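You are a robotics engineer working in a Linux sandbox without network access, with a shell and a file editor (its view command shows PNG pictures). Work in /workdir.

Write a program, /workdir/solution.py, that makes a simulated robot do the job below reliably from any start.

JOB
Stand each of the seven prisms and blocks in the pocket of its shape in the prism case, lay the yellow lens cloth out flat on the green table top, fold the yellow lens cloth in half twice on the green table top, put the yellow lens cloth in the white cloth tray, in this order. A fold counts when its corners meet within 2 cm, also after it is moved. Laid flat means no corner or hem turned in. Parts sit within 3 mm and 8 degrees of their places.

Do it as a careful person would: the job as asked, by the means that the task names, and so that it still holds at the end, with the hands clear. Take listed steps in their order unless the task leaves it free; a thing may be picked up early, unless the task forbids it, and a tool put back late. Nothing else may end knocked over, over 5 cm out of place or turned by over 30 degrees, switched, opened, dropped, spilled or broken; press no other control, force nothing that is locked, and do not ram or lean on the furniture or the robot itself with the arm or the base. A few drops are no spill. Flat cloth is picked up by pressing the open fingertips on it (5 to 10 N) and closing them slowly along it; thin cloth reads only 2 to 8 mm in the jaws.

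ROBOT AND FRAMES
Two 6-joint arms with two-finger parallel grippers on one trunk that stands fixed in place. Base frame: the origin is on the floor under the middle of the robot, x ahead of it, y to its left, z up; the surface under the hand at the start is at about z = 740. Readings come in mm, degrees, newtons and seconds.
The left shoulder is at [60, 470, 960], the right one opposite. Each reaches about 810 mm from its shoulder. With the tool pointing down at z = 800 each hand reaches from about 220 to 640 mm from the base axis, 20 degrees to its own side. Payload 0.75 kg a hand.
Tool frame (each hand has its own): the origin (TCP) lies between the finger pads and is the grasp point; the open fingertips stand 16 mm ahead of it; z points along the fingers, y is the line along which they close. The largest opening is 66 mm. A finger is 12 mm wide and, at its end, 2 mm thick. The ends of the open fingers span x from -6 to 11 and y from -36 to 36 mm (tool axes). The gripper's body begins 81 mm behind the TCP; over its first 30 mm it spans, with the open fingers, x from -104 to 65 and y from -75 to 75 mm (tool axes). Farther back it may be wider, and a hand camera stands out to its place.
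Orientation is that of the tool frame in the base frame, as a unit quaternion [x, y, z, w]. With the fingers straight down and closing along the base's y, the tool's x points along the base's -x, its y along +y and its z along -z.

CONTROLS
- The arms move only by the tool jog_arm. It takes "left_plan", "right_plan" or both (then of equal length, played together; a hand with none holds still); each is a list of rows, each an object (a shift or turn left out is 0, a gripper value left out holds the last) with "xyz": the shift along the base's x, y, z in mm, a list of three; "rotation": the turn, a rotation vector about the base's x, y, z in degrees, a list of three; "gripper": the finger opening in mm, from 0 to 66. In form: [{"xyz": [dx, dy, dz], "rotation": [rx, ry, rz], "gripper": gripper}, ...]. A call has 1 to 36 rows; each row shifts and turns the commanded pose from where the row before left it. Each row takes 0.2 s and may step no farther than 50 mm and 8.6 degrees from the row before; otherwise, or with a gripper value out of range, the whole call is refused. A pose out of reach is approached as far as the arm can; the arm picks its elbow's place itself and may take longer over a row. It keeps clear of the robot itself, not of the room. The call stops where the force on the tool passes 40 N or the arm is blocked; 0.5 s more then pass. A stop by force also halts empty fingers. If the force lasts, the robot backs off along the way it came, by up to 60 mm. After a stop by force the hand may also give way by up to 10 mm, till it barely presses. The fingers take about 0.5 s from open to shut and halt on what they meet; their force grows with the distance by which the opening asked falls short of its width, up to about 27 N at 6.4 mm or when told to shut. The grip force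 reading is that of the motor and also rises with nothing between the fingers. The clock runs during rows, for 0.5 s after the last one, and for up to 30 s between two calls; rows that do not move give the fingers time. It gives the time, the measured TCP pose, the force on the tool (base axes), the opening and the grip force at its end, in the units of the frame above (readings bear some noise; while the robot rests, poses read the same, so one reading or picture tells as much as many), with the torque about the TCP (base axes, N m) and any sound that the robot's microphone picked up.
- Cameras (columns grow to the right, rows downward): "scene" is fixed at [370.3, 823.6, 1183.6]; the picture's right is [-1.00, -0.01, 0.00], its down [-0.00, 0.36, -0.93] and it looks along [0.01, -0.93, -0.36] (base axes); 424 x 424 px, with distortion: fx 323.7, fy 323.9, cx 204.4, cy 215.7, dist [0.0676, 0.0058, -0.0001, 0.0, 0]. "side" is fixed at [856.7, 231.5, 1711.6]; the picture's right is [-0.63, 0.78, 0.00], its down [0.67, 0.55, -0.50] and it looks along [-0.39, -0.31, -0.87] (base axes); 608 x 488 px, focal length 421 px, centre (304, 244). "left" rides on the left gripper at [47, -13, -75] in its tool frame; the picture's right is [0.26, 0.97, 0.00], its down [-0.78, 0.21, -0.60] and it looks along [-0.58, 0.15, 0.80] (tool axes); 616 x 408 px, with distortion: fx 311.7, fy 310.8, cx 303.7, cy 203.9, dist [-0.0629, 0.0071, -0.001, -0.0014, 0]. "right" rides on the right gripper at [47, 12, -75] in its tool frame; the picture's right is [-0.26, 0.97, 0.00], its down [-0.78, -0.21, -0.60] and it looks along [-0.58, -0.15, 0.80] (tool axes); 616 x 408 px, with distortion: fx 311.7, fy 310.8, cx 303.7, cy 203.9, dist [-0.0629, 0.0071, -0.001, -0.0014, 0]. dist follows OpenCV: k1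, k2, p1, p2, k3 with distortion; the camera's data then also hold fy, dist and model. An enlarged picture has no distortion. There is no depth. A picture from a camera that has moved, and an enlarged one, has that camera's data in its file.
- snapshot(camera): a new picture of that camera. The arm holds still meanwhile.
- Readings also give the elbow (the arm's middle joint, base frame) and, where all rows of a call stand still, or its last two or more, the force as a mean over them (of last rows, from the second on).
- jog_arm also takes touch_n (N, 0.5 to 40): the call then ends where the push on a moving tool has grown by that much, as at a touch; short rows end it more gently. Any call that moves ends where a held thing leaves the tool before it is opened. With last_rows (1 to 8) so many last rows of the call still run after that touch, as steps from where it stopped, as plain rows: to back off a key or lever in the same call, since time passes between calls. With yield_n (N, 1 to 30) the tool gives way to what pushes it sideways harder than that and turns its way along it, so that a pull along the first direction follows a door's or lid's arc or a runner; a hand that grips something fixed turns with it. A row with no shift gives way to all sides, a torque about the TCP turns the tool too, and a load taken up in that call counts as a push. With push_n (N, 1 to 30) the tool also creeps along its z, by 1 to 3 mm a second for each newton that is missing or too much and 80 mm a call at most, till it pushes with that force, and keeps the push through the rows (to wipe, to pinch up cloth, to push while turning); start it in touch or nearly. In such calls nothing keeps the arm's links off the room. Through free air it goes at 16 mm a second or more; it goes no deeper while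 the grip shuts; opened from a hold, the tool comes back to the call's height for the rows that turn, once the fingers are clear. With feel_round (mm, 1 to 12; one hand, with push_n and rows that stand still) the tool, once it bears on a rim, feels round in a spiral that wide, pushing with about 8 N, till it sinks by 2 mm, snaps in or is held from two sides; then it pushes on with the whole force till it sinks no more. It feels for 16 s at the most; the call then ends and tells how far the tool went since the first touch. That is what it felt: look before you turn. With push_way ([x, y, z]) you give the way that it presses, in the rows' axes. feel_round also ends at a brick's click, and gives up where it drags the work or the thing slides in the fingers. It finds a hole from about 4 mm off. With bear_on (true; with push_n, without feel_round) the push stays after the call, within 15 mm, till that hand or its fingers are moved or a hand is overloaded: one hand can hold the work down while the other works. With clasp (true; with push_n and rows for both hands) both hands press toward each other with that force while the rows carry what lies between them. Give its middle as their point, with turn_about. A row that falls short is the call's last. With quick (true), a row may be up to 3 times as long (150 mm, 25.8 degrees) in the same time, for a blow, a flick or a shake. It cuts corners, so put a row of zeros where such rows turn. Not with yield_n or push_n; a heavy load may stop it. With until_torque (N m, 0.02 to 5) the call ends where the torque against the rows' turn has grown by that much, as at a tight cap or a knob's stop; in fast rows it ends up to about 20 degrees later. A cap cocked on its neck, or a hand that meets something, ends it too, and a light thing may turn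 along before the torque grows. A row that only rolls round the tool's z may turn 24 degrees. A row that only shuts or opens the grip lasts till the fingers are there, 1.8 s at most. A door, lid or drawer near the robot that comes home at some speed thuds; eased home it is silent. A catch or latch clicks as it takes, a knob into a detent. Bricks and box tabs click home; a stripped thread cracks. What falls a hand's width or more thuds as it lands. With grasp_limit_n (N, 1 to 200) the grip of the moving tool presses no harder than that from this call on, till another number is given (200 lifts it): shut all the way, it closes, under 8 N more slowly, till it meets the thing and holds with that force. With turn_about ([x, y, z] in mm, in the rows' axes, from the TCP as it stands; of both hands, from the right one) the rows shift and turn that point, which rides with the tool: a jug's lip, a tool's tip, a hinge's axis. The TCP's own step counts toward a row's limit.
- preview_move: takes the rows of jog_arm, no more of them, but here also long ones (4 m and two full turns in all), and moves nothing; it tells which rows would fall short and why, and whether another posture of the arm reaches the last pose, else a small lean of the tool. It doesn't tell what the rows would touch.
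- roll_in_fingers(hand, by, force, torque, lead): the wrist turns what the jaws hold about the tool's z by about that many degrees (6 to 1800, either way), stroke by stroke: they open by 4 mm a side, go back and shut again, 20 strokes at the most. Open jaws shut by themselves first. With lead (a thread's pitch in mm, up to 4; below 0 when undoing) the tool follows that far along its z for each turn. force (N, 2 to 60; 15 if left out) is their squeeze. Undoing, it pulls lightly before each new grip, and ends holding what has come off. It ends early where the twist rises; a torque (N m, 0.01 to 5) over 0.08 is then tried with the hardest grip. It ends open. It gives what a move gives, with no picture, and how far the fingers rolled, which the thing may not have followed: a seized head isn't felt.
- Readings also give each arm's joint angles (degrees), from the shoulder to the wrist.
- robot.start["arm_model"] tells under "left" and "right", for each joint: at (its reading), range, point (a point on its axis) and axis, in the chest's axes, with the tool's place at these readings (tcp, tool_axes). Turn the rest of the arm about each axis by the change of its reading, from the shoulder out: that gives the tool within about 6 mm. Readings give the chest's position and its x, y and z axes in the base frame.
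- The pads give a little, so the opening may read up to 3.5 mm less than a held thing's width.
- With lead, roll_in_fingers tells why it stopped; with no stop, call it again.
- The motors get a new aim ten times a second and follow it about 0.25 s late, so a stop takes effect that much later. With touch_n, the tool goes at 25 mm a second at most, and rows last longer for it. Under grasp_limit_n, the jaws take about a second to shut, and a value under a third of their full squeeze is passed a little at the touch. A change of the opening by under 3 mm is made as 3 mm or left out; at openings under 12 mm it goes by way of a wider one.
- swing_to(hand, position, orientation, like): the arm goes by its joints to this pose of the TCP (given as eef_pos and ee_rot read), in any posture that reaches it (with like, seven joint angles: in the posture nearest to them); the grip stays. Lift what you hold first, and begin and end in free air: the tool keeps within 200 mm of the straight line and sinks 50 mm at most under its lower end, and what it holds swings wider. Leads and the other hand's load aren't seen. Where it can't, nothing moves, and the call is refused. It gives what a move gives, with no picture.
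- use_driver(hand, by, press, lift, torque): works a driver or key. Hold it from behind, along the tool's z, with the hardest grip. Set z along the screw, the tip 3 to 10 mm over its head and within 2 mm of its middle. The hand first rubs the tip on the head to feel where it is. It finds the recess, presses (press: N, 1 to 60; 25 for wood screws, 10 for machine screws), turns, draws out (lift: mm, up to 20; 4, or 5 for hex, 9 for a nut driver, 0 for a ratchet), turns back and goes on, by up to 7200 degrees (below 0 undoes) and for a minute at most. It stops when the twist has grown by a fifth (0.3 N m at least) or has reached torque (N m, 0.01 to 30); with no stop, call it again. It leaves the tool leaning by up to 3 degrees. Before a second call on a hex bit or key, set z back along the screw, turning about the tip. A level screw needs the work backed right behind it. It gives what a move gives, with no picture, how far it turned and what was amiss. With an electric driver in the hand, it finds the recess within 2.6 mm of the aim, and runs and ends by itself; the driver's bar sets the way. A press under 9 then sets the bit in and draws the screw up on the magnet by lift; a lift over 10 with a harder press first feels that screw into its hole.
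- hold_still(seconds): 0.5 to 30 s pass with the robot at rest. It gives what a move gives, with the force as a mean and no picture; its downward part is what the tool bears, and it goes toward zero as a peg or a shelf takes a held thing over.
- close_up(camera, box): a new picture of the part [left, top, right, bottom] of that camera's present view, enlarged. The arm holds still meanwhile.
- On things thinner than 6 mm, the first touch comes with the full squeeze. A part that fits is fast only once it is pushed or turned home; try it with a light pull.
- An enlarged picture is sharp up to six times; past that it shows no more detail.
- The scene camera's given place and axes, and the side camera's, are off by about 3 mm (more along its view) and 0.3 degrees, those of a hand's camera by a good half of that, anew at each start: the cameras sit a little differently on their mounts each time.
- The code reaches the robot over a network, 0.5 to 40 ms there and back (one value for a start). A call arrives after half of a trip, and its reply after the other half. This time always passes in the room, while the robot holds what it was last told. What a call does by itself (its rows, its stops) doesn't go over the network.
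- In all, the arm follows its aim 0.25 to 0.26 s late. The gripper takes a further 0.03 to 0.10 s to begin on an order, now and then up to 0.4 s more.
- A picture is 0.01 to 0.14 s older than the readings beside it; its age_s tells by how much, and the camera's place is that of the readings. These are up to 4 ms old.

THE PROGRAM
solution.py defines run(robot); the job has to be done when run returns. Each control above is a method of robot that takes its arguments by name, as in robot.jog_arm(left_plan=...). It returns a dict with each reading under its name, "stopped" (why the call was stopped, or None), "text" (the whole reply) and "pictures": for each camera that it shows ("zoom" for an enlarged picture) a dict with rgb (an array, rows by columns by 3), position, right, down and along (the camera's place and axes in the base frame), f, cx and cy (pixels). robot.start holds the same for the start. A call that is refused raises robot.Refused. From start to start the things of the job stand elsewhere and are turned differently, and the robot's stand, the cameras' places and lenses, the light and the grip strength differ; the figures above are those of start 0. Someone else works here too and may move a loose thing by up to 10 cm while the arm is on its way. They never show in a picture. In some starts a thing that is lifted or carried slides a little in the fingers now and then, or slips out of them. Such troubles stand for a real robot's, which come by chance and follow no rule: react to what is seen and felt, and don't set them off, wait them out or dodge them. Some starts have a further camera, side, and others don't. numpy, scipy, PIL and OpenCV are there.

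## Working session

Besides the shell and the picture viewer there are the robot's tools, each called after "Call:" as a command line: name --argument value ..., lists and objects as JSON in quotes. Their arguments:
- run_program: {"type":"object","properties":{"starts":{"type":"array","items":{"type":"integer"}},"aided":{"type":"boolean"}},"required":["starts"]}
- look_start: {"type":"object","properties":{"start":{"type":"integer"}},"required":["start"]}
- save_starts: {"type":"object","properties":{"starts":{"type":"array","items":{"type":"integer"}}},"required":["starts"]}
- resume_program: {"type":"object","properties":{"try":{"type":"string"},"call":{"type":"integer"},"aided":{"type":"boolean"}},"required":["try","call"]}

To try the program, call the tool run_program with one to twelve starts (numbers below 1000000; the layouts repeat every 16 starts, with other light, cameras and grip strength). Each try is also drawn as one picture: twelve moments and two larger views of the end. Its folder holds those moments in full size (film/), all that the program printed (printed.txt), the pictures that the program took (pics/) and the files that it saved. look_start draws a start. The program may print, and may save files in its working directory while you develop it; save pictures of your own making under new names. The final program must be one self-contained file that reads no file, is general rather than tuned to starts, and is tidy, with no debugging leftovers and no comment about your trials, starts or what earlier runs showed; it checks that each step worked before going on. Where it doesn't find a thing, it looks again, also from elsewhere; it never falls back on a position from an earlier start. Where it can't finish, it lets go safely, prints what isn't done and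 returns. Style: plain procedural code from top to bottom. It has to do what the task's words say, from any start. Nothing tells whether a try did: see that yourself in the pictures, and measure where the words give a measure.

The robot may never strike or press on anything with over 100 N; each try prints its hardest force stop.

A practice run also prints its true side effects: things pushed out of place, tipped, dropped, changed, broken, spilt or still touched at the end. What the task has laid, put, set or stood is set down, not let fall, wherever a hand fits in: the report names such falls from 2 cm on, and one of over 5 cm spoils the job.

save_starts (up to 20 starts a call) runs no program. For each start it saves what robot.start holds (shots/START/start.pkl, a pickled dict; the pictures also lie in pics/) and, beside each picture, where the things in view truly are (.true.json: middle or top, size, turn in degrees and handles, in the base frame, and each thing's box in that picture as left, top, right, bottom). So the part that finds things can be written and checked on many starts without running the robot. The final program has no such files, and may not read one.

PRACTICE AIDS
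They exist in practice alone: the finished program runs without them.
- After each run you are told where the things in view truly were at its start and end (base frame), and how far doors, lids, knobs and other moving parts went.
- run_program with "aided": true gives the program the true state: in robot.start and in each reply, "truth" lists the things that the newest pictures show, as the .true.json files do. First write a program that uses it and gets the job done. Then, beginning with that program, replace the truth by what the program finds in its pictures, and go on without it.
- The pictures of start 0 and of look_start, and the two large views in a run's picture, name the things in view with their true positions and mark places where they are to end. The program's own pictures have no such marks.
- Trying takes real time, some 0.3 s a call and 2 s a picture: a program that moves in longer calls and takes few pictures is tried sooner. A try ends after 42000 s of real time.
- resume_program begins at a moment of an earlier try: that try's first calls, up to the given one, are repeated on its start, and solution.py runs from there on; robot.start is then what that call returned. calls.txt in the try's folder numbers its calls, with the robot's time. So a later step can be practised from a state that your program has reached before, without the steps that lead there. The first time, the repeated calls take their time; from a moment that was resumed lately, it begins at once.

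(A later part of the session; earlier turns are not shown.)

```bash
cd /workdir; mkdir -p v; python3 -c "
import cv2,numpy as np
for k in range(2):
    ims=[cv2.resize(cv2.imread(f'shots/{s}/pics/000_side.png'),(486,390),interpolation=cv2.INTER_AREA) for s in range(k*8,k*8+8)]
    cv2.imwrite(f'v/side{k}.png',np.vstack([np.hstack(ims[i*4:i*4+4]) for i in range(2)]))
ims=[cv2.resize(cv2.imread(f'shots/{s}/pics/000_scene.png'),(424,424)) for s in range(16)]
cv2.imwrite(f'v/scene.png',np.vstack([np.hstack(ims[i*4:i*4+4]) for i in range(4)]))
"
```

```text
(no output)
```

View /workdir/v/side0.png

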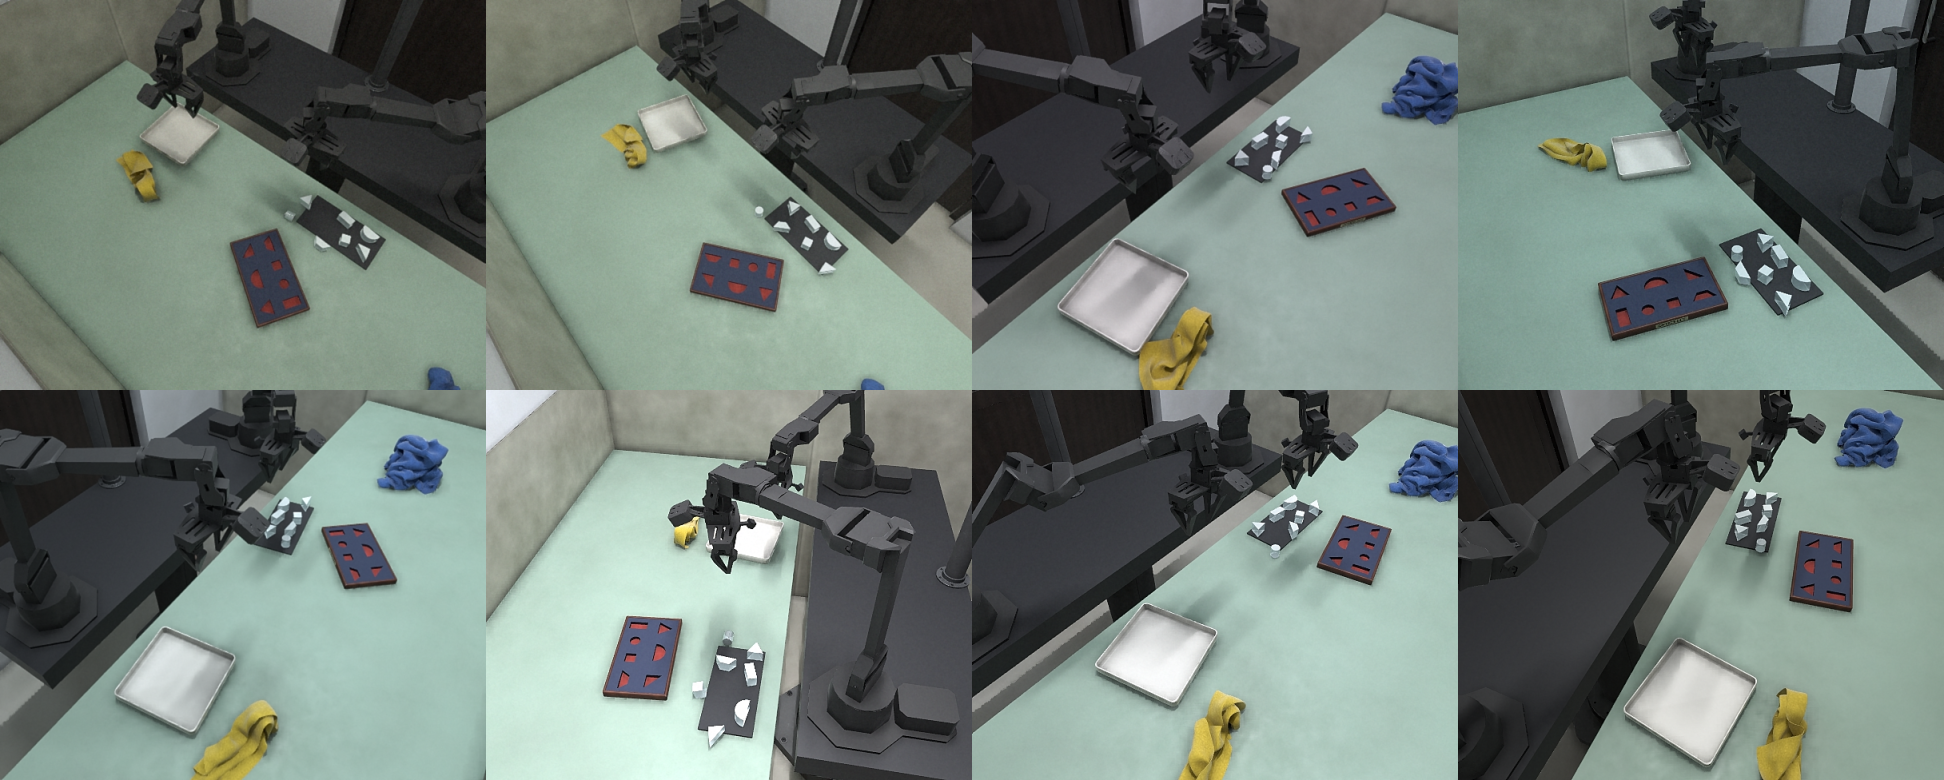

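View /workdir/v/side1.png

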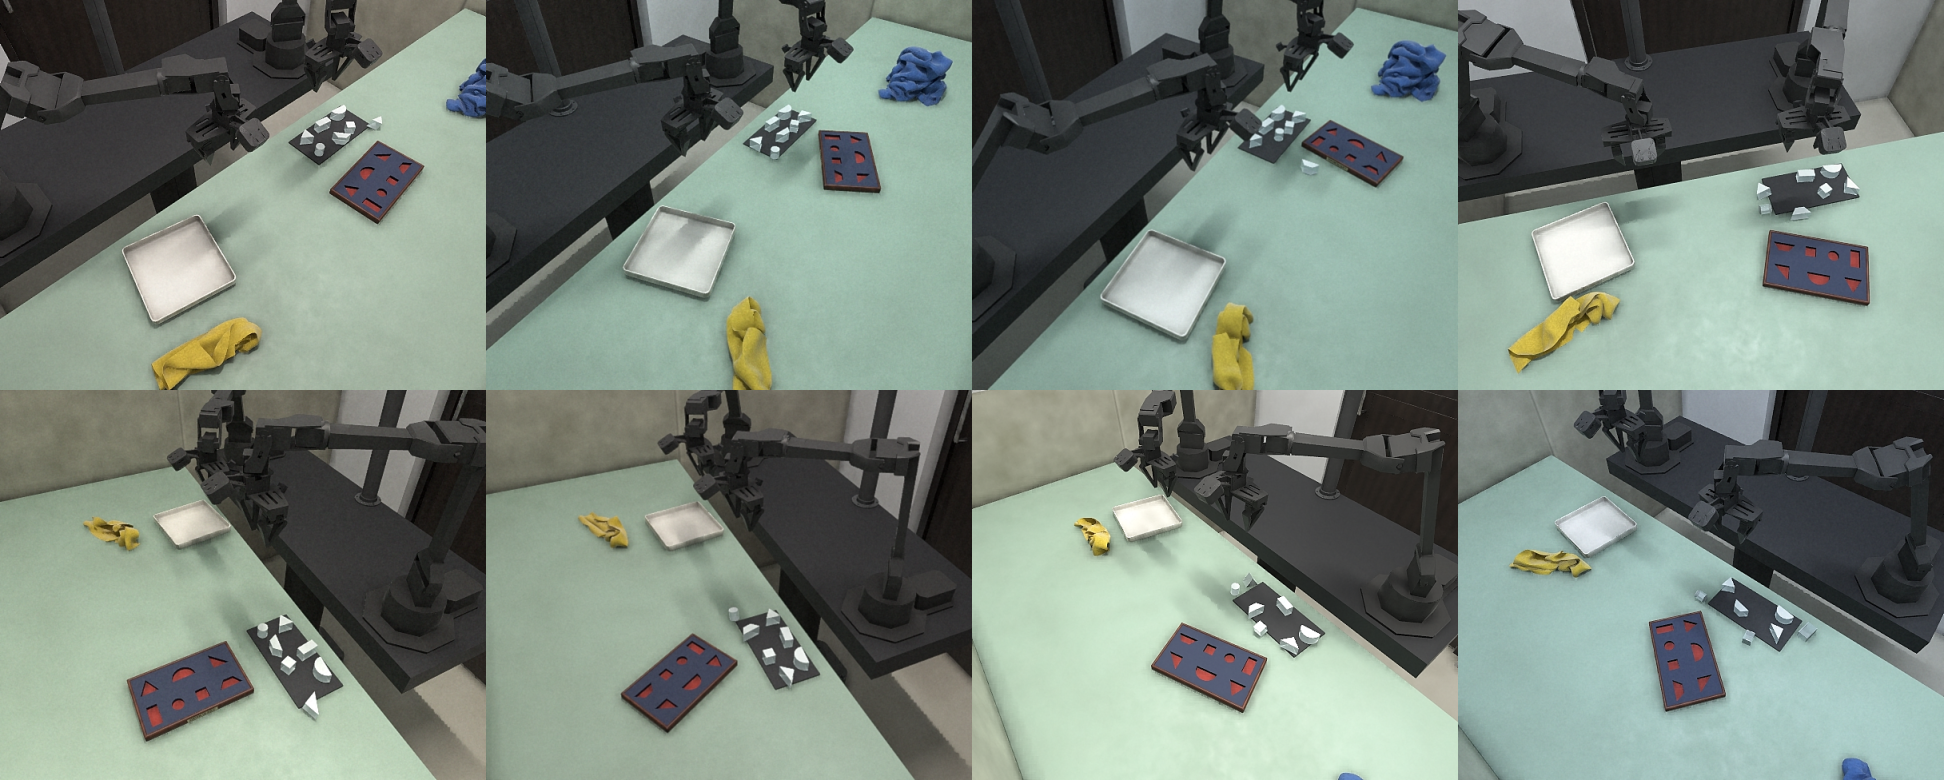

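View /workdir/v/scene.png

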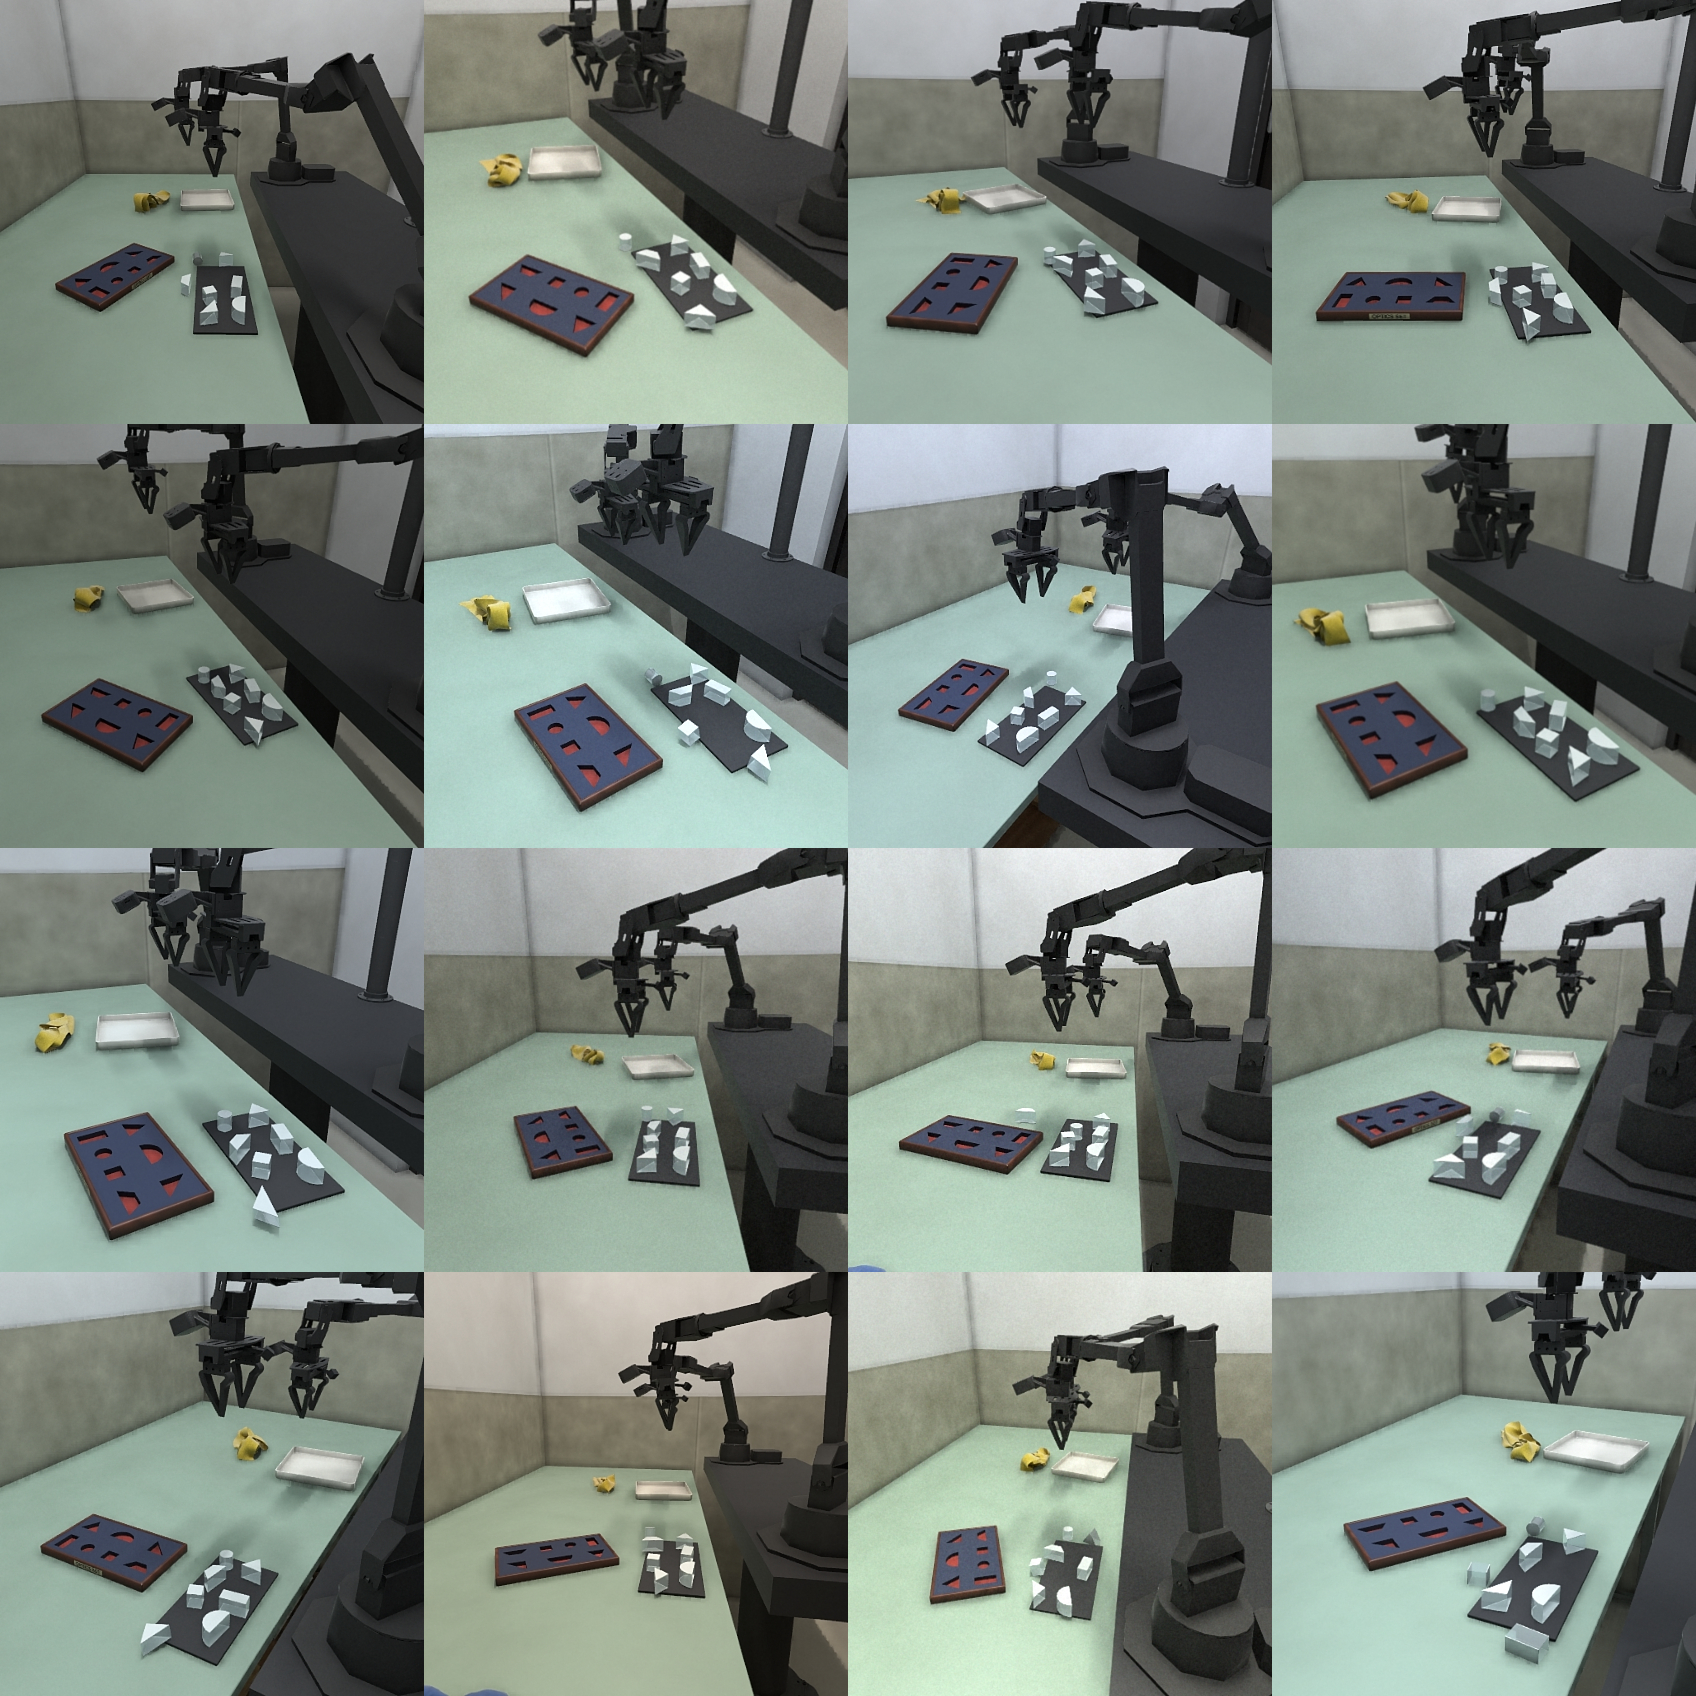

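```bash
cd /workdir; python3 -c "
import json,pickle
for s in range(10,16):
    d=json.load(open(f'shots/{s}/pics/000_side.true.json'))
    print('==',s)
    for t in d['things']:
        if 'inside' in t['name'] or 'table' in t['name']: continue
        print('  ',t['name'][:14],t.get('centre'),t.get('yaw'),t.get('tilt'),t.get('own_corners',''))
for s in range(16):
    st=pickle.load(open(f'shots/{s}/start.pkl','rb'))
    print(s,[(c,p['position'].round().tolist(),p['along'].round(2).tolist(),p['f']) for c,p in st['pictures'].items() if c in('scene','side')], st['pictures']['left']['f'])
" | sed 's/\.0\b//g'
```

```text
== 10
   prism case [564, 441, 749] -11 0 
   triangular pri [309, 318, 761] -66 0 
   half round blo [307, 476, 761] -99 0 
   right angle pr [371, 484, 761] -81 0 
   oblong block [302, 396, 761] -11 0 
   round rod lens [354, 380, 761] -103 0 
   splitter cube [364, 427, 761] -71 0 
   trapezoid pris [489, 299, 755] -176 0 
   yellow lens cl [583, -275, 758] None None [[530, -202, 741], [605, -254, 740], [648, -397, 741], [555, -251, 778]]
   black pad [334, 400, 743] -91 0 
   white cloth tr [370, -211, 752] -83 0 
== 11
   prism case [568, 323, 749] -115 0 
   triangular pri [318, 260, 757] 97 18 
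   half round blo [306, 475, 761] -98 0 
   right angle pr [366, 510, 761] 63 0 
   oblong block [303, 395, 761] -10 0 
   round rod lens [379, 250, 753] 177 90 
   splitter cube [365, 428, 761] -70 0 
   trapezoid pris [415, 336, 755] 85 0 
   yellow lens cl [562, -284, 757] None None [[526, -193, 741], [595, -265, 741], [654, -407, 741], [544, -254, 787]]
   black pad [335, 400, 743] -90 0 
   white cloth tr [387, -244, 752] -76 0 
== 12
   prism case [587, 369, 749] -179 0 
   triangular pri [310, 313, 761] -63 0 
   half round blo [300, 470, 761] -96 0 
   right angle pr [359, 538, 758] 113 10 
   oblong block [295, 407, 761] -81 0 
   round rod lens [365, 305, 761] -88 0 
   splitter cube [360, 425, 761] -68 0 
   trapezoid pris [361, 363, 761] -100 0 
   yellow lens cl [609, -305, 758] None None [[552, -225, 741], [629, -269, 741], [699, -425, 741], [553, -307, 763]]
   white cloth tr [359, -247, 752] -84 0 
   black pad [331, 396, 743] -88 0 
== 13
   prism case [589, 407, 749] 28 0 
   triangular pri [302, 316, 761] -66 0 
   half round blo [298, 473, 761] -99 0 
   right angle pr [359, 509, 761] -39 0 
   oblong block [294, 393, 761] -11 0 
   round rod lens [385, 257, 758] -56 15 
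   splitter cube [365, 435, 761] -95 0 
   trapezoid pris [375, 337, 761] -167 0 
   yellow lens cl [611, -298, 755] None None [[575, -217, 741], [640, -278, 741], [683, -424, 741], [572, -355, 741]]
   white cloth tr [368, -220, 752] -85 0 
   black pad [326, 398, 743] -91 0 
== 14
   prism case [533, 256, 749] -65 0 
   triangular pri [250, 103, 749] 161 90 
   half round blo [281, 357, 761] -74 0 
   right angle pr [346, 351, 761] -27 0 
   oblong block [253, 245, 761] -10 0 
   round rod lens [319, 104, 755] -153 0 
   splitter cube [361, 260, 758] -177 17 
   trapezoid pris [332, 203, 761] 172 0 
   yellow lens cl [538, -396, 760] None None [[531, -311, 741], [566, -400, 744], [564, -526, 741], [509, -399, 760]]
   black pad [285, 250, 743] -90 0 
   white cloth tr [339, -387, 752] -101 0 
== 15
   prism case [567, 135, 749] 54 0 
   triangular pri [310, 92, 761] -5 0 
   half round blo [298, 269, 761] -97 0 
   right angle pr [362, 280, 761] -79 0 
   oblong block [292, 347, 751] -97 90 
   round rod lens [388, 43, 753] 1 90 
   splitter cube [412, 233, 752] 103 90 
   trapezoid pris [358, 161, 761] -101 0 
   yellow lens cl [588, -404, 755] None None [[531, -339, 741], [600, -397, 741], [668, -513, 741], [558, -409, 772]]
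   black pad [328, 195, 743] -89 0 
   white cloth tr [393, -432, 752] -97 0 
0 [('scene', [370, 824, 1184], [0.01, -0.93, -0.36], 323.7), ('side', [857, 232, 1712], [-0.39, -0.31, -0.87], 420.7)] 311.7
1 [('scene', [717, 977, 1268], [-0.36, -0.79, -0.49], 436.1), ('side', [782, 542, 1731], [-0.32, -0.36, -0.88], 416.5)] 311.7
2 [('scene', [680, 831, 1122], [-0.35, -0.88, -0.33], 393.8), ('side', [830, -635, 1614], [-0.42, 0.51, -0.75], 545.7)] 311.7
3 [('scene', [545, 1029, 1126], [-0.15, -0.94, -0.31], 381), ('side', [889, 1086, 1635], [-0.38, -0.69, -0.61], 657.1)] 311.7
4 [('scene', [614, 852, 1253], [-0.27, -0.84, -0.46], 400.2), ('side', [769, -737, 1615], [-0.35, 0.56, -0.75], 510.8)] 311.7
5 [('scene', [782, 884, 1279], [-0.42, -0.75, -0.51], 435.6), ('side', [225, 1110, 1736], [0.13, -0.73, -0.67], 619.3)] 311.7
6 [('scene', [-78, 937, 1300], [0.5, -0.73, -0.46], 371.9), ('side', [830, -537, 1540], [-0.44, 0.53, -0.72], 508.3)] 311.7
7 [('scene', [702, 897, 1178], [-0.39, -0.83, -0.4], 450), ('side', [530, -529, 1567], [-0.24, 0.59, -0.77], 505.6)] 311.7
8 [('scene', [671, 962, 1198], [-0.34, -0.84, -0.42], 470), ('side', [804, -383, 1599], [-0.44, 0.4, -0.8], 483.2)] 311.7
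9 [('scene', [327, 1092, 1119], [0.12, -0.95, -0.28], 367.5), ('side', [827, -557, 1547], [-0.41, 0.56, -0.72], 511.6)] 311.7
10 [('scene', [258, 1093, 1089], [0.2, -0.95, -0.24], 358.4), ('side', [739, -579, 1583], [-0.37, 0.57, -0.74], 528.3)] 311.7
11 [('scene', [106, 1001, 1089], [0.37, -0.89, -0.26], 384.5), ('side', [921, -58, 1714], [-0.55, 0.13, -0.83], 518)] 311.7
12 [('scene', [32, 944, 1263], [0.46, -0.77, -0.44], 452.7), ('side', [674, 831, 1507], [-0.31, -0.65, -0.69], 462.3)] 311.7
13 [('scene', [334, 1107, 1090], [0.12, -0.96, -0.24], 342.4), ('side', [776, 1160, 1709], [-0.29, -0.7, -0.65], 620.6)] 311.7
14 [('scene', [179, 905, 1281], [0.2, -0.88, -0.43], 357), ('side', [806, 633, 1531], [-0.42, -0.54, -0.73], 435.6)] 311.7
15 [('scene', [124, 837, 1176], [0.4, -0.83, -0.39], 513.3), ('side', [856, 426, 1615], [-0.46, -0.38, -0.8], 439.1)] 311.7
```

```bash
mkdir -p /workdir/dev; cd /workdir; cat > solution.py <<'EOF'
import numpy as np, pickle, time
from scipy.spatial.transform import Rotation as Rot
LOG=[]
def down(yaw=0,lean=0):
    return Rot.from_euler('z',yaw,degrees=True)*Rot.from_euler('y',-lean,degrees=True)*Rot.from_quat([0,1,0,0])
def run(robot):
    st=dict(robot.start)
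    def go(h,p,R,g=None):
        p0=np.array(st[h+'_eef_pos']);R0=Rot.from_quat(st[h+'_ee_rot'])
        d=np.array(p)-p0; rv=(R*R0.inv()).as_rotvec(degrees=True)
        n=int(max(np.linalg.norm(d)/30,np.linalg.norm(rv)/6))+1
        rows=[dict(xyz=(d/n).tolist(),rotation=(rv/n).tolist()) for i in range(n)]
        if g is not None: rows[0]['gripper']=g
        t=time.time()
        r=robot.jog_arm(**{h+'_plan':rows}); st.update(r)
        print('go',h,np.round(p),'->',r[h+'_eef_pos'],np.round((Rot.from_quat(r[h+'_ee_rot'])*R.inv()).as_rotvec(degrees=True),2),r['stopped'],r['clock'],r[h+'_force'],list(r['pictures']),round(time.time()-t,2))
        return r
    def snap(c):
        t=time.time()
        r=robot.snapshot(camera=c); LOG.append((c,r,dict(st))); print('snap',c,round(time.time()-t,2),r.get('clock'))
        return r
    print(dir(robot))
    r=go('left',[400,200,950],down()); print(r['text']); print(r.keys())
    r=snap('left'); print(r['text']); print(r.keys())
    go('left',[400,200,950],down())
    go('left',[400,200,950],down())
    snap('left')
    go('left',[300,200,900],down(0,-20)); snap('left')
    go('left',[300,200,830],down(0,0)); snap('left')
    r=robot.close_up(camera='left',box=[200,50,400,200]); print(r['text'],{k:v for k,v in r['pictures']['zoom'].items() if k!='rgb'},r['pictures']['zoom']['rgb'].shape)
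    go('left',[398,50,830],down(0,0)); snap('left')
    go('left',[500,150,850],down(-30,0)); snap('left')
    go('left',[570,120,830],down(-30,25),g=25); snap('left')
    go('left',[570,120,830],down(-30,25),g=0); snap('left')
    go('right',[520,-420,950],down(0,-10)); snap('right')
    go('right',[560,-420,870],down(0,0)); snap('right')
    r=robot.preview_move(left_plan=[dict(xyz=[300,0,0])]); print(r)
    r=robot.close_up(camera='scene',box=[40,230,270,340]);print(r['pictures']['zoom']['rgb'].shape)
    pickle.dump(LOG,open('log.pkl','wb'))
EOF
```

```text
(no output)
```

Call:
run_program --starts '[0]'

```text
start 0: the program ran to its end; ended at 16 s after 24 calls; force stops 0; side effects: none; picture: runs/002_start0/film.png
truly, at the start (base frame, mm): prism case middle [592.0, 111.0, 749.0], turned -123.0 degrees; triangular prism middle [319.0, 67.0, 759.0], turned 80.0 degrees; half round block middle [306.0, 275.0, 761.0], turned -98.0 degrees; right angle prism middle [370.0, 285.0, 761.0], turned -80.0 degrees; oblong block middle [303.0, 195.0, 761.0], turned -10.0 degrees; round rod lens middle [398.0, 50.0, 753.0], turned 7.0 degrees; splitter cube middle [365.0, 228.0, 761.0], turned -70.0 degrees; trapezoid prism middle [421.0, 179.0, 755.0], turned -93.0 degrees; yellow lens cloth middle [595.0, -417.0, 765.0], its own corners [[605.0, -319.0, 741.0], [604.0, -424.0, 740.0], [601.0, -554.0, 741.0], [546.0, -415.0, 761.0]], 20% lying open; green table top top [635.0, 150.0, 740.0], turned -90.0 degrees; white cloth tray inside top [376.0, -453.0, 743.0], turned -86.0 degrees; black pad middle [335.0, 200.0, 743.0], turned -90.0 degrees; white cloth tray middle [376.0, -453.0, 752.0], turned -86.0 degrees
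truly, at the end (base frame, mm): prism case middle [592.0, 111.0, 749.0], turned -123.0 degrees; triangular prism middle [319.0, 67.0, 759.0], turned 80.0 degrees; half round block middle [306.0, 275.0, 761.0], turned -98.0 degrees; right angle prism middle [370.0, 285.0, 761.0], turned -80.0 degrees; oblong block middle [303.0, 195.0, 761.0], turned -10.0 degrees; round rod lens middle [398.0, 50.0, 753.0], turned 7.0 degrees; splitter cube middle [365.0, 228.0, 761.0], turned -70.0 degrees; trapezoid prism middle [421.0, 179.0, 755.0], turned -93.0 degrees; yellow lens cloth middle [595.0, -417.0, 765.0], its own corners [[605.0, -319.0, 741.0], [604.0, -424.0, 740.0], [601.0, -554.0, 741.0], [546.0, -415.0, 761.0]], 20% lying open; green table top top [635.0, 150.0, 740.0], turned -90.0 degrees; white cloth tray inside top [376.0, -453.0, 743.0], turned -86.0 degrees; white cloth tray middle [376.0, -453.0, 752.0], turned -86.0 degrees; black pad middle [335.0, 200.0, 743.0], turned -90.0 degrees
30.0]
chest position: [-0.2, -0.2, 959.9]
chest axes: [[1.0, 0.0, 0.0], [0.0, 1.0, 0.0], [0.0, 0.0, 1.0]]
dict_keys(['stopped', 'text', 'clock', 'left_eef_pos', 'left_ee_rot', 'left_force', 'left_moment', 'left_opening', 'left_gripper_force', 'left_joint angles', 'left_elbow', 'right_eef_pos', 'right_ee_rot', 'right_force', 'right_moment', 'right_opening', 'right_gripper_force', 'right_joint angles', 'right_elbow', "left joints allow a turn about the tool's z of", 'chest position', 'chest axes', 'pictures'])
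snap left 0.51 None
taken
dict_keys(['stopped', 'text', 'taken', 'pictures'])
go left [400 200 950] -> [399.1, 200.3, 950.2] [-0.11  0.23 -0.34] None 2.6 [10.6, -10.0, 1.2] [] 0.45
go left [400 200 950] -> [399.9, 200.5, 949.8] [-0.23  0.11 -0.23] None 3.3 [8.4, -7.6, -0.3] [] 0.42
snap left 0.48 None
go left [300 200 900] -> [304.4, 202.4, 905.1] [ 0.31 -1.24  1.11] None 4.7 [9.4, -8.3, -2.6] [] 0.79
snap left 0.5 None
go left [300 200 830] -> [296.3, 200.3, 832.9] [ 0.    0.46 -0.69] None 6.2 [6.5, -8.1, -2.1] [] 0.82
snap left 0.67 None
2.67 times; it has an f, cx and cy of its own {'position': array([250. , 187.7, 907.6]), 'right': array([-0.2443,  0.9697,  0.0028]), 'down': array([0.7831, 0.1956, 0.5904]), 'along': array([ 0.5719,  0.1465, -0.8071]), 'f': 832.7, 'cx': 317.4, 'cy': 421.0, 'age_s': 0.021} (411, 616, 3)
go left [398  50 830] -> [396.0, 54.0, 830.8] [-0.46 -0.57 -0.11] None 8.2 [-10.8, 14.5, 0.8] [] 1.08
snap left 0.56 None
go left [500 150 850] -> [499.1, 145.2, 848.0] [-0.21  0.53  0.34] None 9.8 [-16.1, 11.7, -0.9] [] 0.88
snap left 0.54 None
go left [570 120 830] -> [570.3, 118.6, 829.9] [ 0.37 -0.   -0.56] None 11.4 [6.2, -4.9, 2.5] [] 0.91
snap left 0.68 None
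go left [570 120 830] -> [570.6, 121.0, 826.5] [ 0.18 -0.07 -0.36] None 12.7 [4.3, -3.9, 1.0] [] 0.65
snap left 0.43 None
go right [ 520 -420  950] -> [516.8, -418.8, 951.9] [ 0.47 -0.48  0.07] None 14.2 [-15.4, -1.9, -4.3] [] 0.84
snap right 0.47 None
go right [ 560 -420  870] -> [561.6, -419.5, 874.9] [ 0.23  0.   -0.11] None 15.6 [2.8, 0.8, 4.2] [] 0.77
snap right 0.53 None
{'stopped': None, 'text': 'left hand would fall short: row 1 (row 1: joint 2 at its end (1 is at the shoulder); short by 217.0 mm and 0.0 degrees; no clear posture reaches the last pose from here)', 'left hand would fall short': 'row 1 (row 1: joint 2 at its end (1 is at the shoulder); short by 217.0 mm and 0.0 degrees; no clear posture reaches the last pose from here)', 'pictures': {}}
(424, 424, 3)
```

```bash
cd /workdir; ls; ls -R tries 2>/dev/null | head -80
```

```text
dev
pics
runs
shots
solution.py
start0
v
```

```bash
cd /workdir; ls -R runs | head -70; head -40 runs/002_start0/printed.txt; cat runs/002_start0/calls.txt | cut -c1-200 | head -8; python3 -c "
import cv2,numpy as np,glob
fs=sorted(glob.glob('runs/002_start0/pics/*left.png')+glob.glob('runs/002_start0/pics/*right.png'))
print(fs)
ims=[cv2.imread(f) for f in fs][-9:]
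cv2.imwrite('v/a.png',np.vstack([np.hstack(ims[i*3:i*3+3]) for i in range(3)]))
"
```

```text
runs:
002_start0

runs/002_start0:
calls.txt
film
film.png
log.pkl
pics
printed.txt
solution.py

runs/002_start0/film:
00_0s.png
01_0s.png
02_6s.png
03_6s.png
04_6s.png
05_6s.png
06_11s.png
07_11s.png
08_11s.png
09_11s.png
10_16s.png
11_16s.png

runs/002_start0/pics:
000_left.json
000_left.png
000_right.json
000_right.png
000_scene.json
000_scene.png
000_side.json
000_side.png
002_left.json
002_left.png
005_left.json
005_left.png
007_left.json
007_left.png
010_left.json
010_left.png
011_zoom.json
011_zoom.png
013_left.json
013_left.png
015_left.json
015_left.png
018_left.json
018_left.png
020_left.json
020_left.png
022_right.json
022_right.png
024_right.json
024_right.png
026_zoom.json
026_zoom.png
['Refused', '__class__', '__copy__', '__deepcopy__', '__delattr__', '__dict__', '__dir__', '__doc__', '__eq__', '__firstlineno__', '__format__', '__ge__', '__getattr__', '__getattribute__', '__getstate__', '__gt__', '__hash__', '__init__', '__init_subclass__', '__le__', '__lt__', '__module__', '__ne__', '__new__', '__reduce__', '__reduce_ex__', '__repr__', '__setattr__', '__sizeof__', '__static_attributes__', '__str__', '__subclasshook__', '__weakref__', '_answer', '_n', 'start']
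go left [400 200 950] -> [399.0, 198.7, 946.0] [0.34 0.92 0.23] None 1.8 [12.1, -10.5, 0.7] [] 1.06
clock: 1.8
left_eef_pos: [399.0, 198.7, 946.0]
left_ee_rot: [-0.002, 1.0, 0.003, -0.008]
left_force: [12.1, -10.5, 0.7]
left_moment: [0.19, 0.15, 0.02]
left_opening: 65.9
left_gripper_force: 0.1
left_joint angles: [38.6, 17.9, 0.0, 87.8, 0.3, 75.2, 38.6]
left_elbow: [176.2, 376.9, 1227.1]
right_eef_pos: [441.8, -319.1, 1016.0]
right_ee_rot: [0.0, 1.0, -0.002, -0.005]
right_force: [-3.0, -0.7, -2.4]
right_moment: [0.0, -0.23, -0.01]
right_opening: 65.9
right_gripper_force: 0.1
right_joint angles: [21.6, 10.7, 0.0, 84.7, 0.0, 85.3, 21.5]
right_elbow: [165.9, -427.9, 1244.0]
left joints allow a turn about the tool's z of: [210.0, -130.0]
chest position: [-0.2, -0.2, 959.9]
chest axes: [[1.0, 0.0, 0.0], [0.0, 1.0, 0.0], [0.0, 0.0, 1.0]]
dict_keys(['stopped', 'text', 'clock', 'left_eef_pos', 'left_ee_rot', 'left_force', 'left_moment', 'left_opening', 'left_gripper_force', 'left_joint angles', 'left_elbow', 'right_eef_pos', 'right_ee_rot', 'right_force', 'right_moment', 'right_opening', 'right_gripper_force', 'right_joint angles', 'right_elbow', "left joints allow a turn about the tool's z of", 'chest position', 'chest axes', 'pictures'])
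snap left 0.51 None
taken
dict_keys(['stopped', 'text', 'taken', 'pictures'])
go left [400 200 950] -> [399.1, 200.3, 950.2] [-0.11  0.23 -0.34] None 2.6 [10.6, -10.0, 1.2] [] 0.45
go left [400 200 950] -> [399.9, 200.5, 949.8] [-0.23  0.11 -0.23] None 3.3 [8.4, -7.6, -0.3] [] 0.42
snap left 0.48 None
go left [300 200 900] -> [304.4, 202.4, 905.1] [ 0.31 -1.24  1.11] None 4.7 [9.4, -8.3, -2.6] [] 0.79
snap left 0.5 None
go left [300 200 830] -> [296.3, 200.3, 832.9] [ 0.    0.46 -0.69] None 6.2 [6.5, -8.1, -2.1] [] 0.82
snap left 0.67 None
2.67 times; it has an f, cx and cy of its own {'position': array([250. , 187.7, 907.6]), 'right': array([-0.2443,  0.9697,  0.0028]), 'down': array([0.7831, 0.1956, 0.5904]), 'along': array([ 0.5719,  0.1465, -0.8071]), 'f': 832.7, 'cx': 317.4, 'cy': 421.0, 'age_s': 0.021} (411, 616, 3)
go left [398  50 830] -> [396.0, 54.0, 830.8] [-0.46 -0.57 -0.11] None 8.2 [-10.8, 14.5, 0.8] [] 1.08
snap left 0.56 None
go left [500 150 850] -> [499.1, 145.2, 848.0] [-0.21  0.53  0.34] None 9.8 [-16.1, 11.7, -0.9] [] 0.88
snap left 0.54 None
go left [570 120 830] -> [570.3, 118.6, 829.9] [ 0.37 -0.   -0.56] None 11.4 [6.2, -4.9, 2.5] [] 0.91
snap left 0.68 None
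1 1.8 s jog_arm
2 1.8 s snapshot
3 2.6 s jog_arm
4 3.3 s jog_arm
5 3.3 s snapshot
6 4.7 s jog_arm
7 4.7 s snapshot
8 6.2 s jog_arm
['runs/002_start0/pics/000_left.png', 'runs/002_start0/pics/000_right.png', 'runs/002_start0/pics/002_left.png', 'runs/002_start0/pics/005_left.png', 'runs/002_start0/pics/007_left.png', 'runs/002_start0/pics/010_left.png', 'runs/002_start0/pics/013_left.png', 'runs/002_start0/pics/015_left.png', 'runs/002_start0/pics/018_left.png', 'runs/002_start0/pics/020_left.png', 'runs/002_start0/pics/022_right.png', 'runs/002_start0/pics/024_right.png']
```

View /workdir/v/a.png

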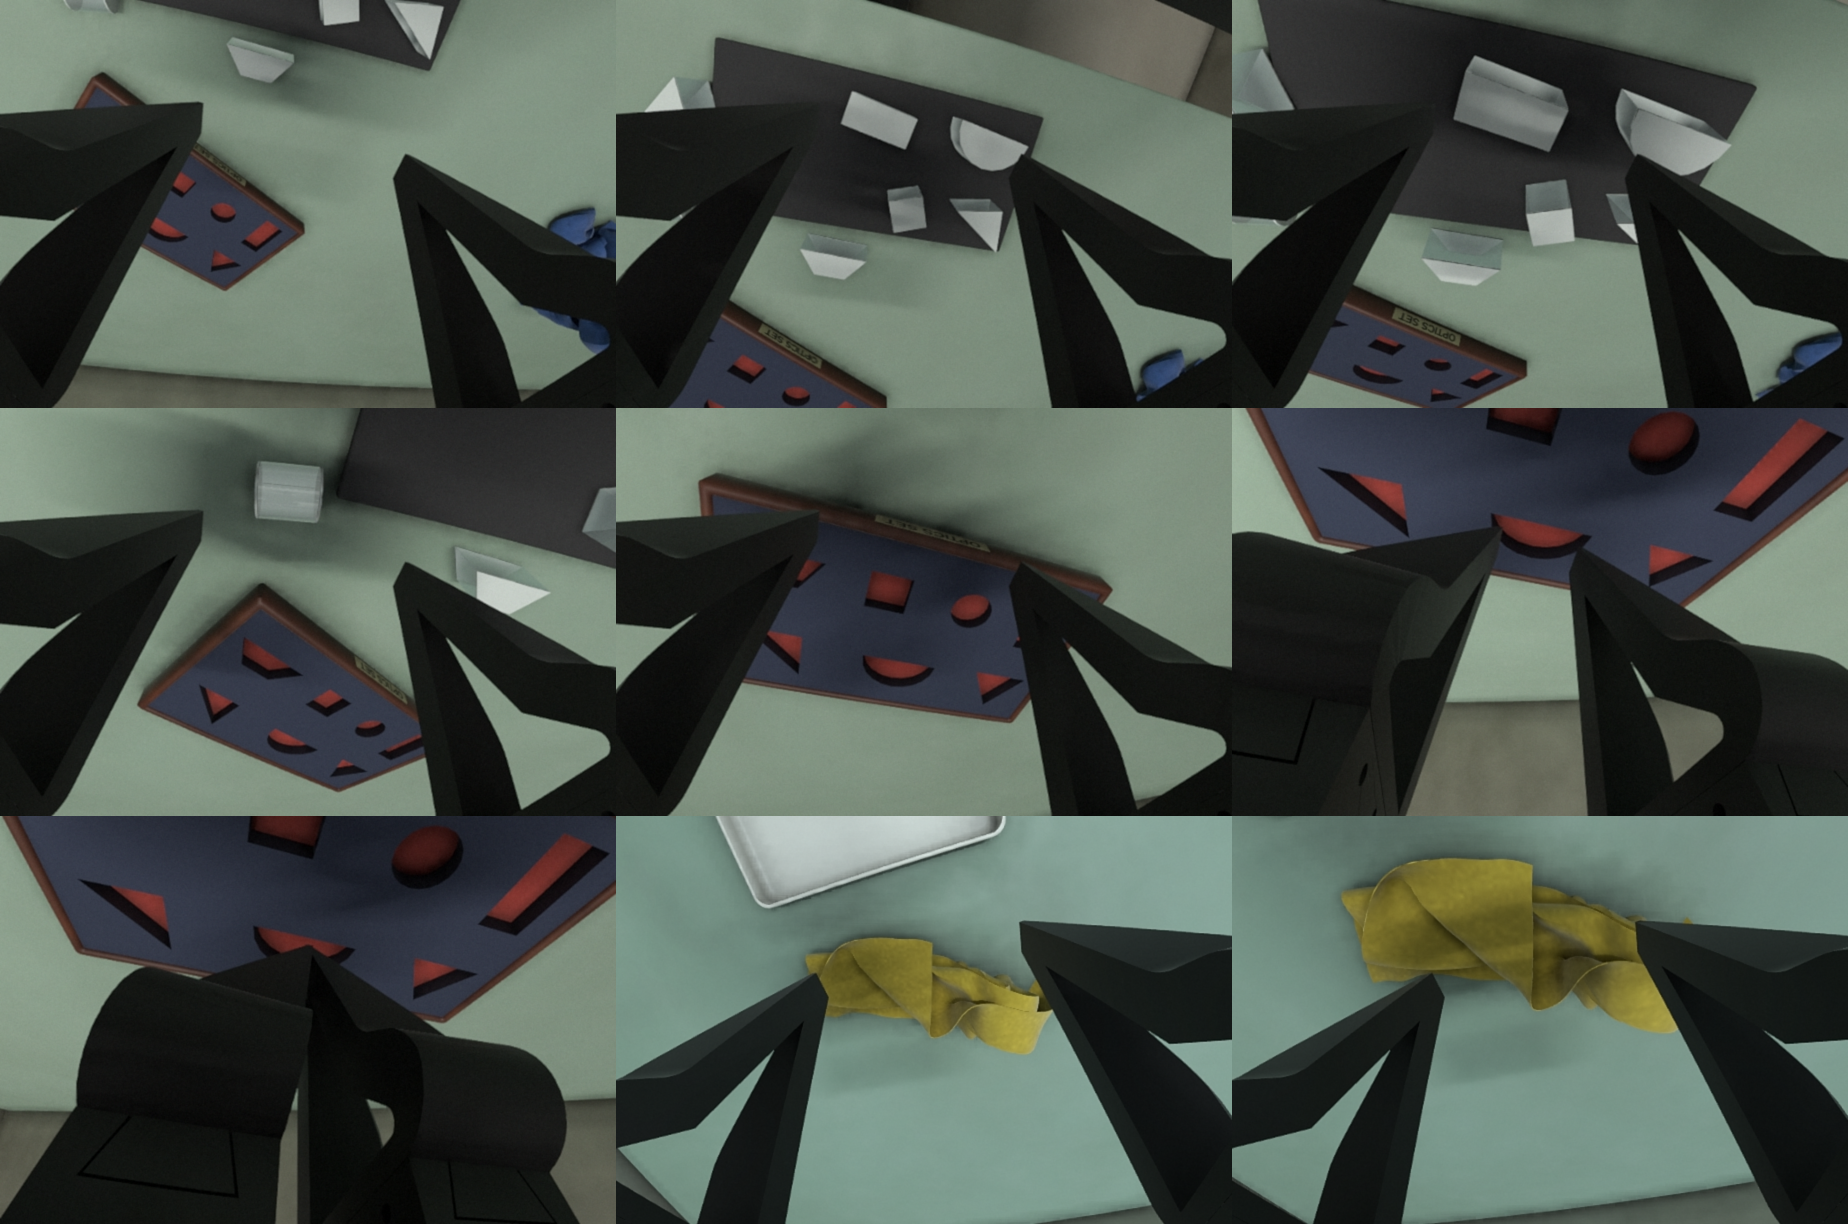

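```bash
cd /workdir; python3 -c "
import cv2,numpy as np,glob
a=cv2.imread('runs/002_start0/pics/011_zoom.png');b=cv2.imread('runs/002_start0/pics/026_zoom.png')
print(a.shape,b.shape)
cv2.imwrite('v/a.png',np.hstack([cv2.copyMakeBorder(a,0,13,0,0,0),b]))
"; cat runs/002_start0/pics/026_zoom.json
```

```text
(411, 616, 3) (424, 424, 3)
{"position": [370.3, 823.6, 1183.6], "right": [-0.9999, -0.0131, 0.0], "down": [-0.0047, 0.3597, -0.9331], "along": [0.0122, -0.933, -0.3597], "f": 604.8, "cx": 301.8, "cy": 84.1, "age_s": 0.046}
```

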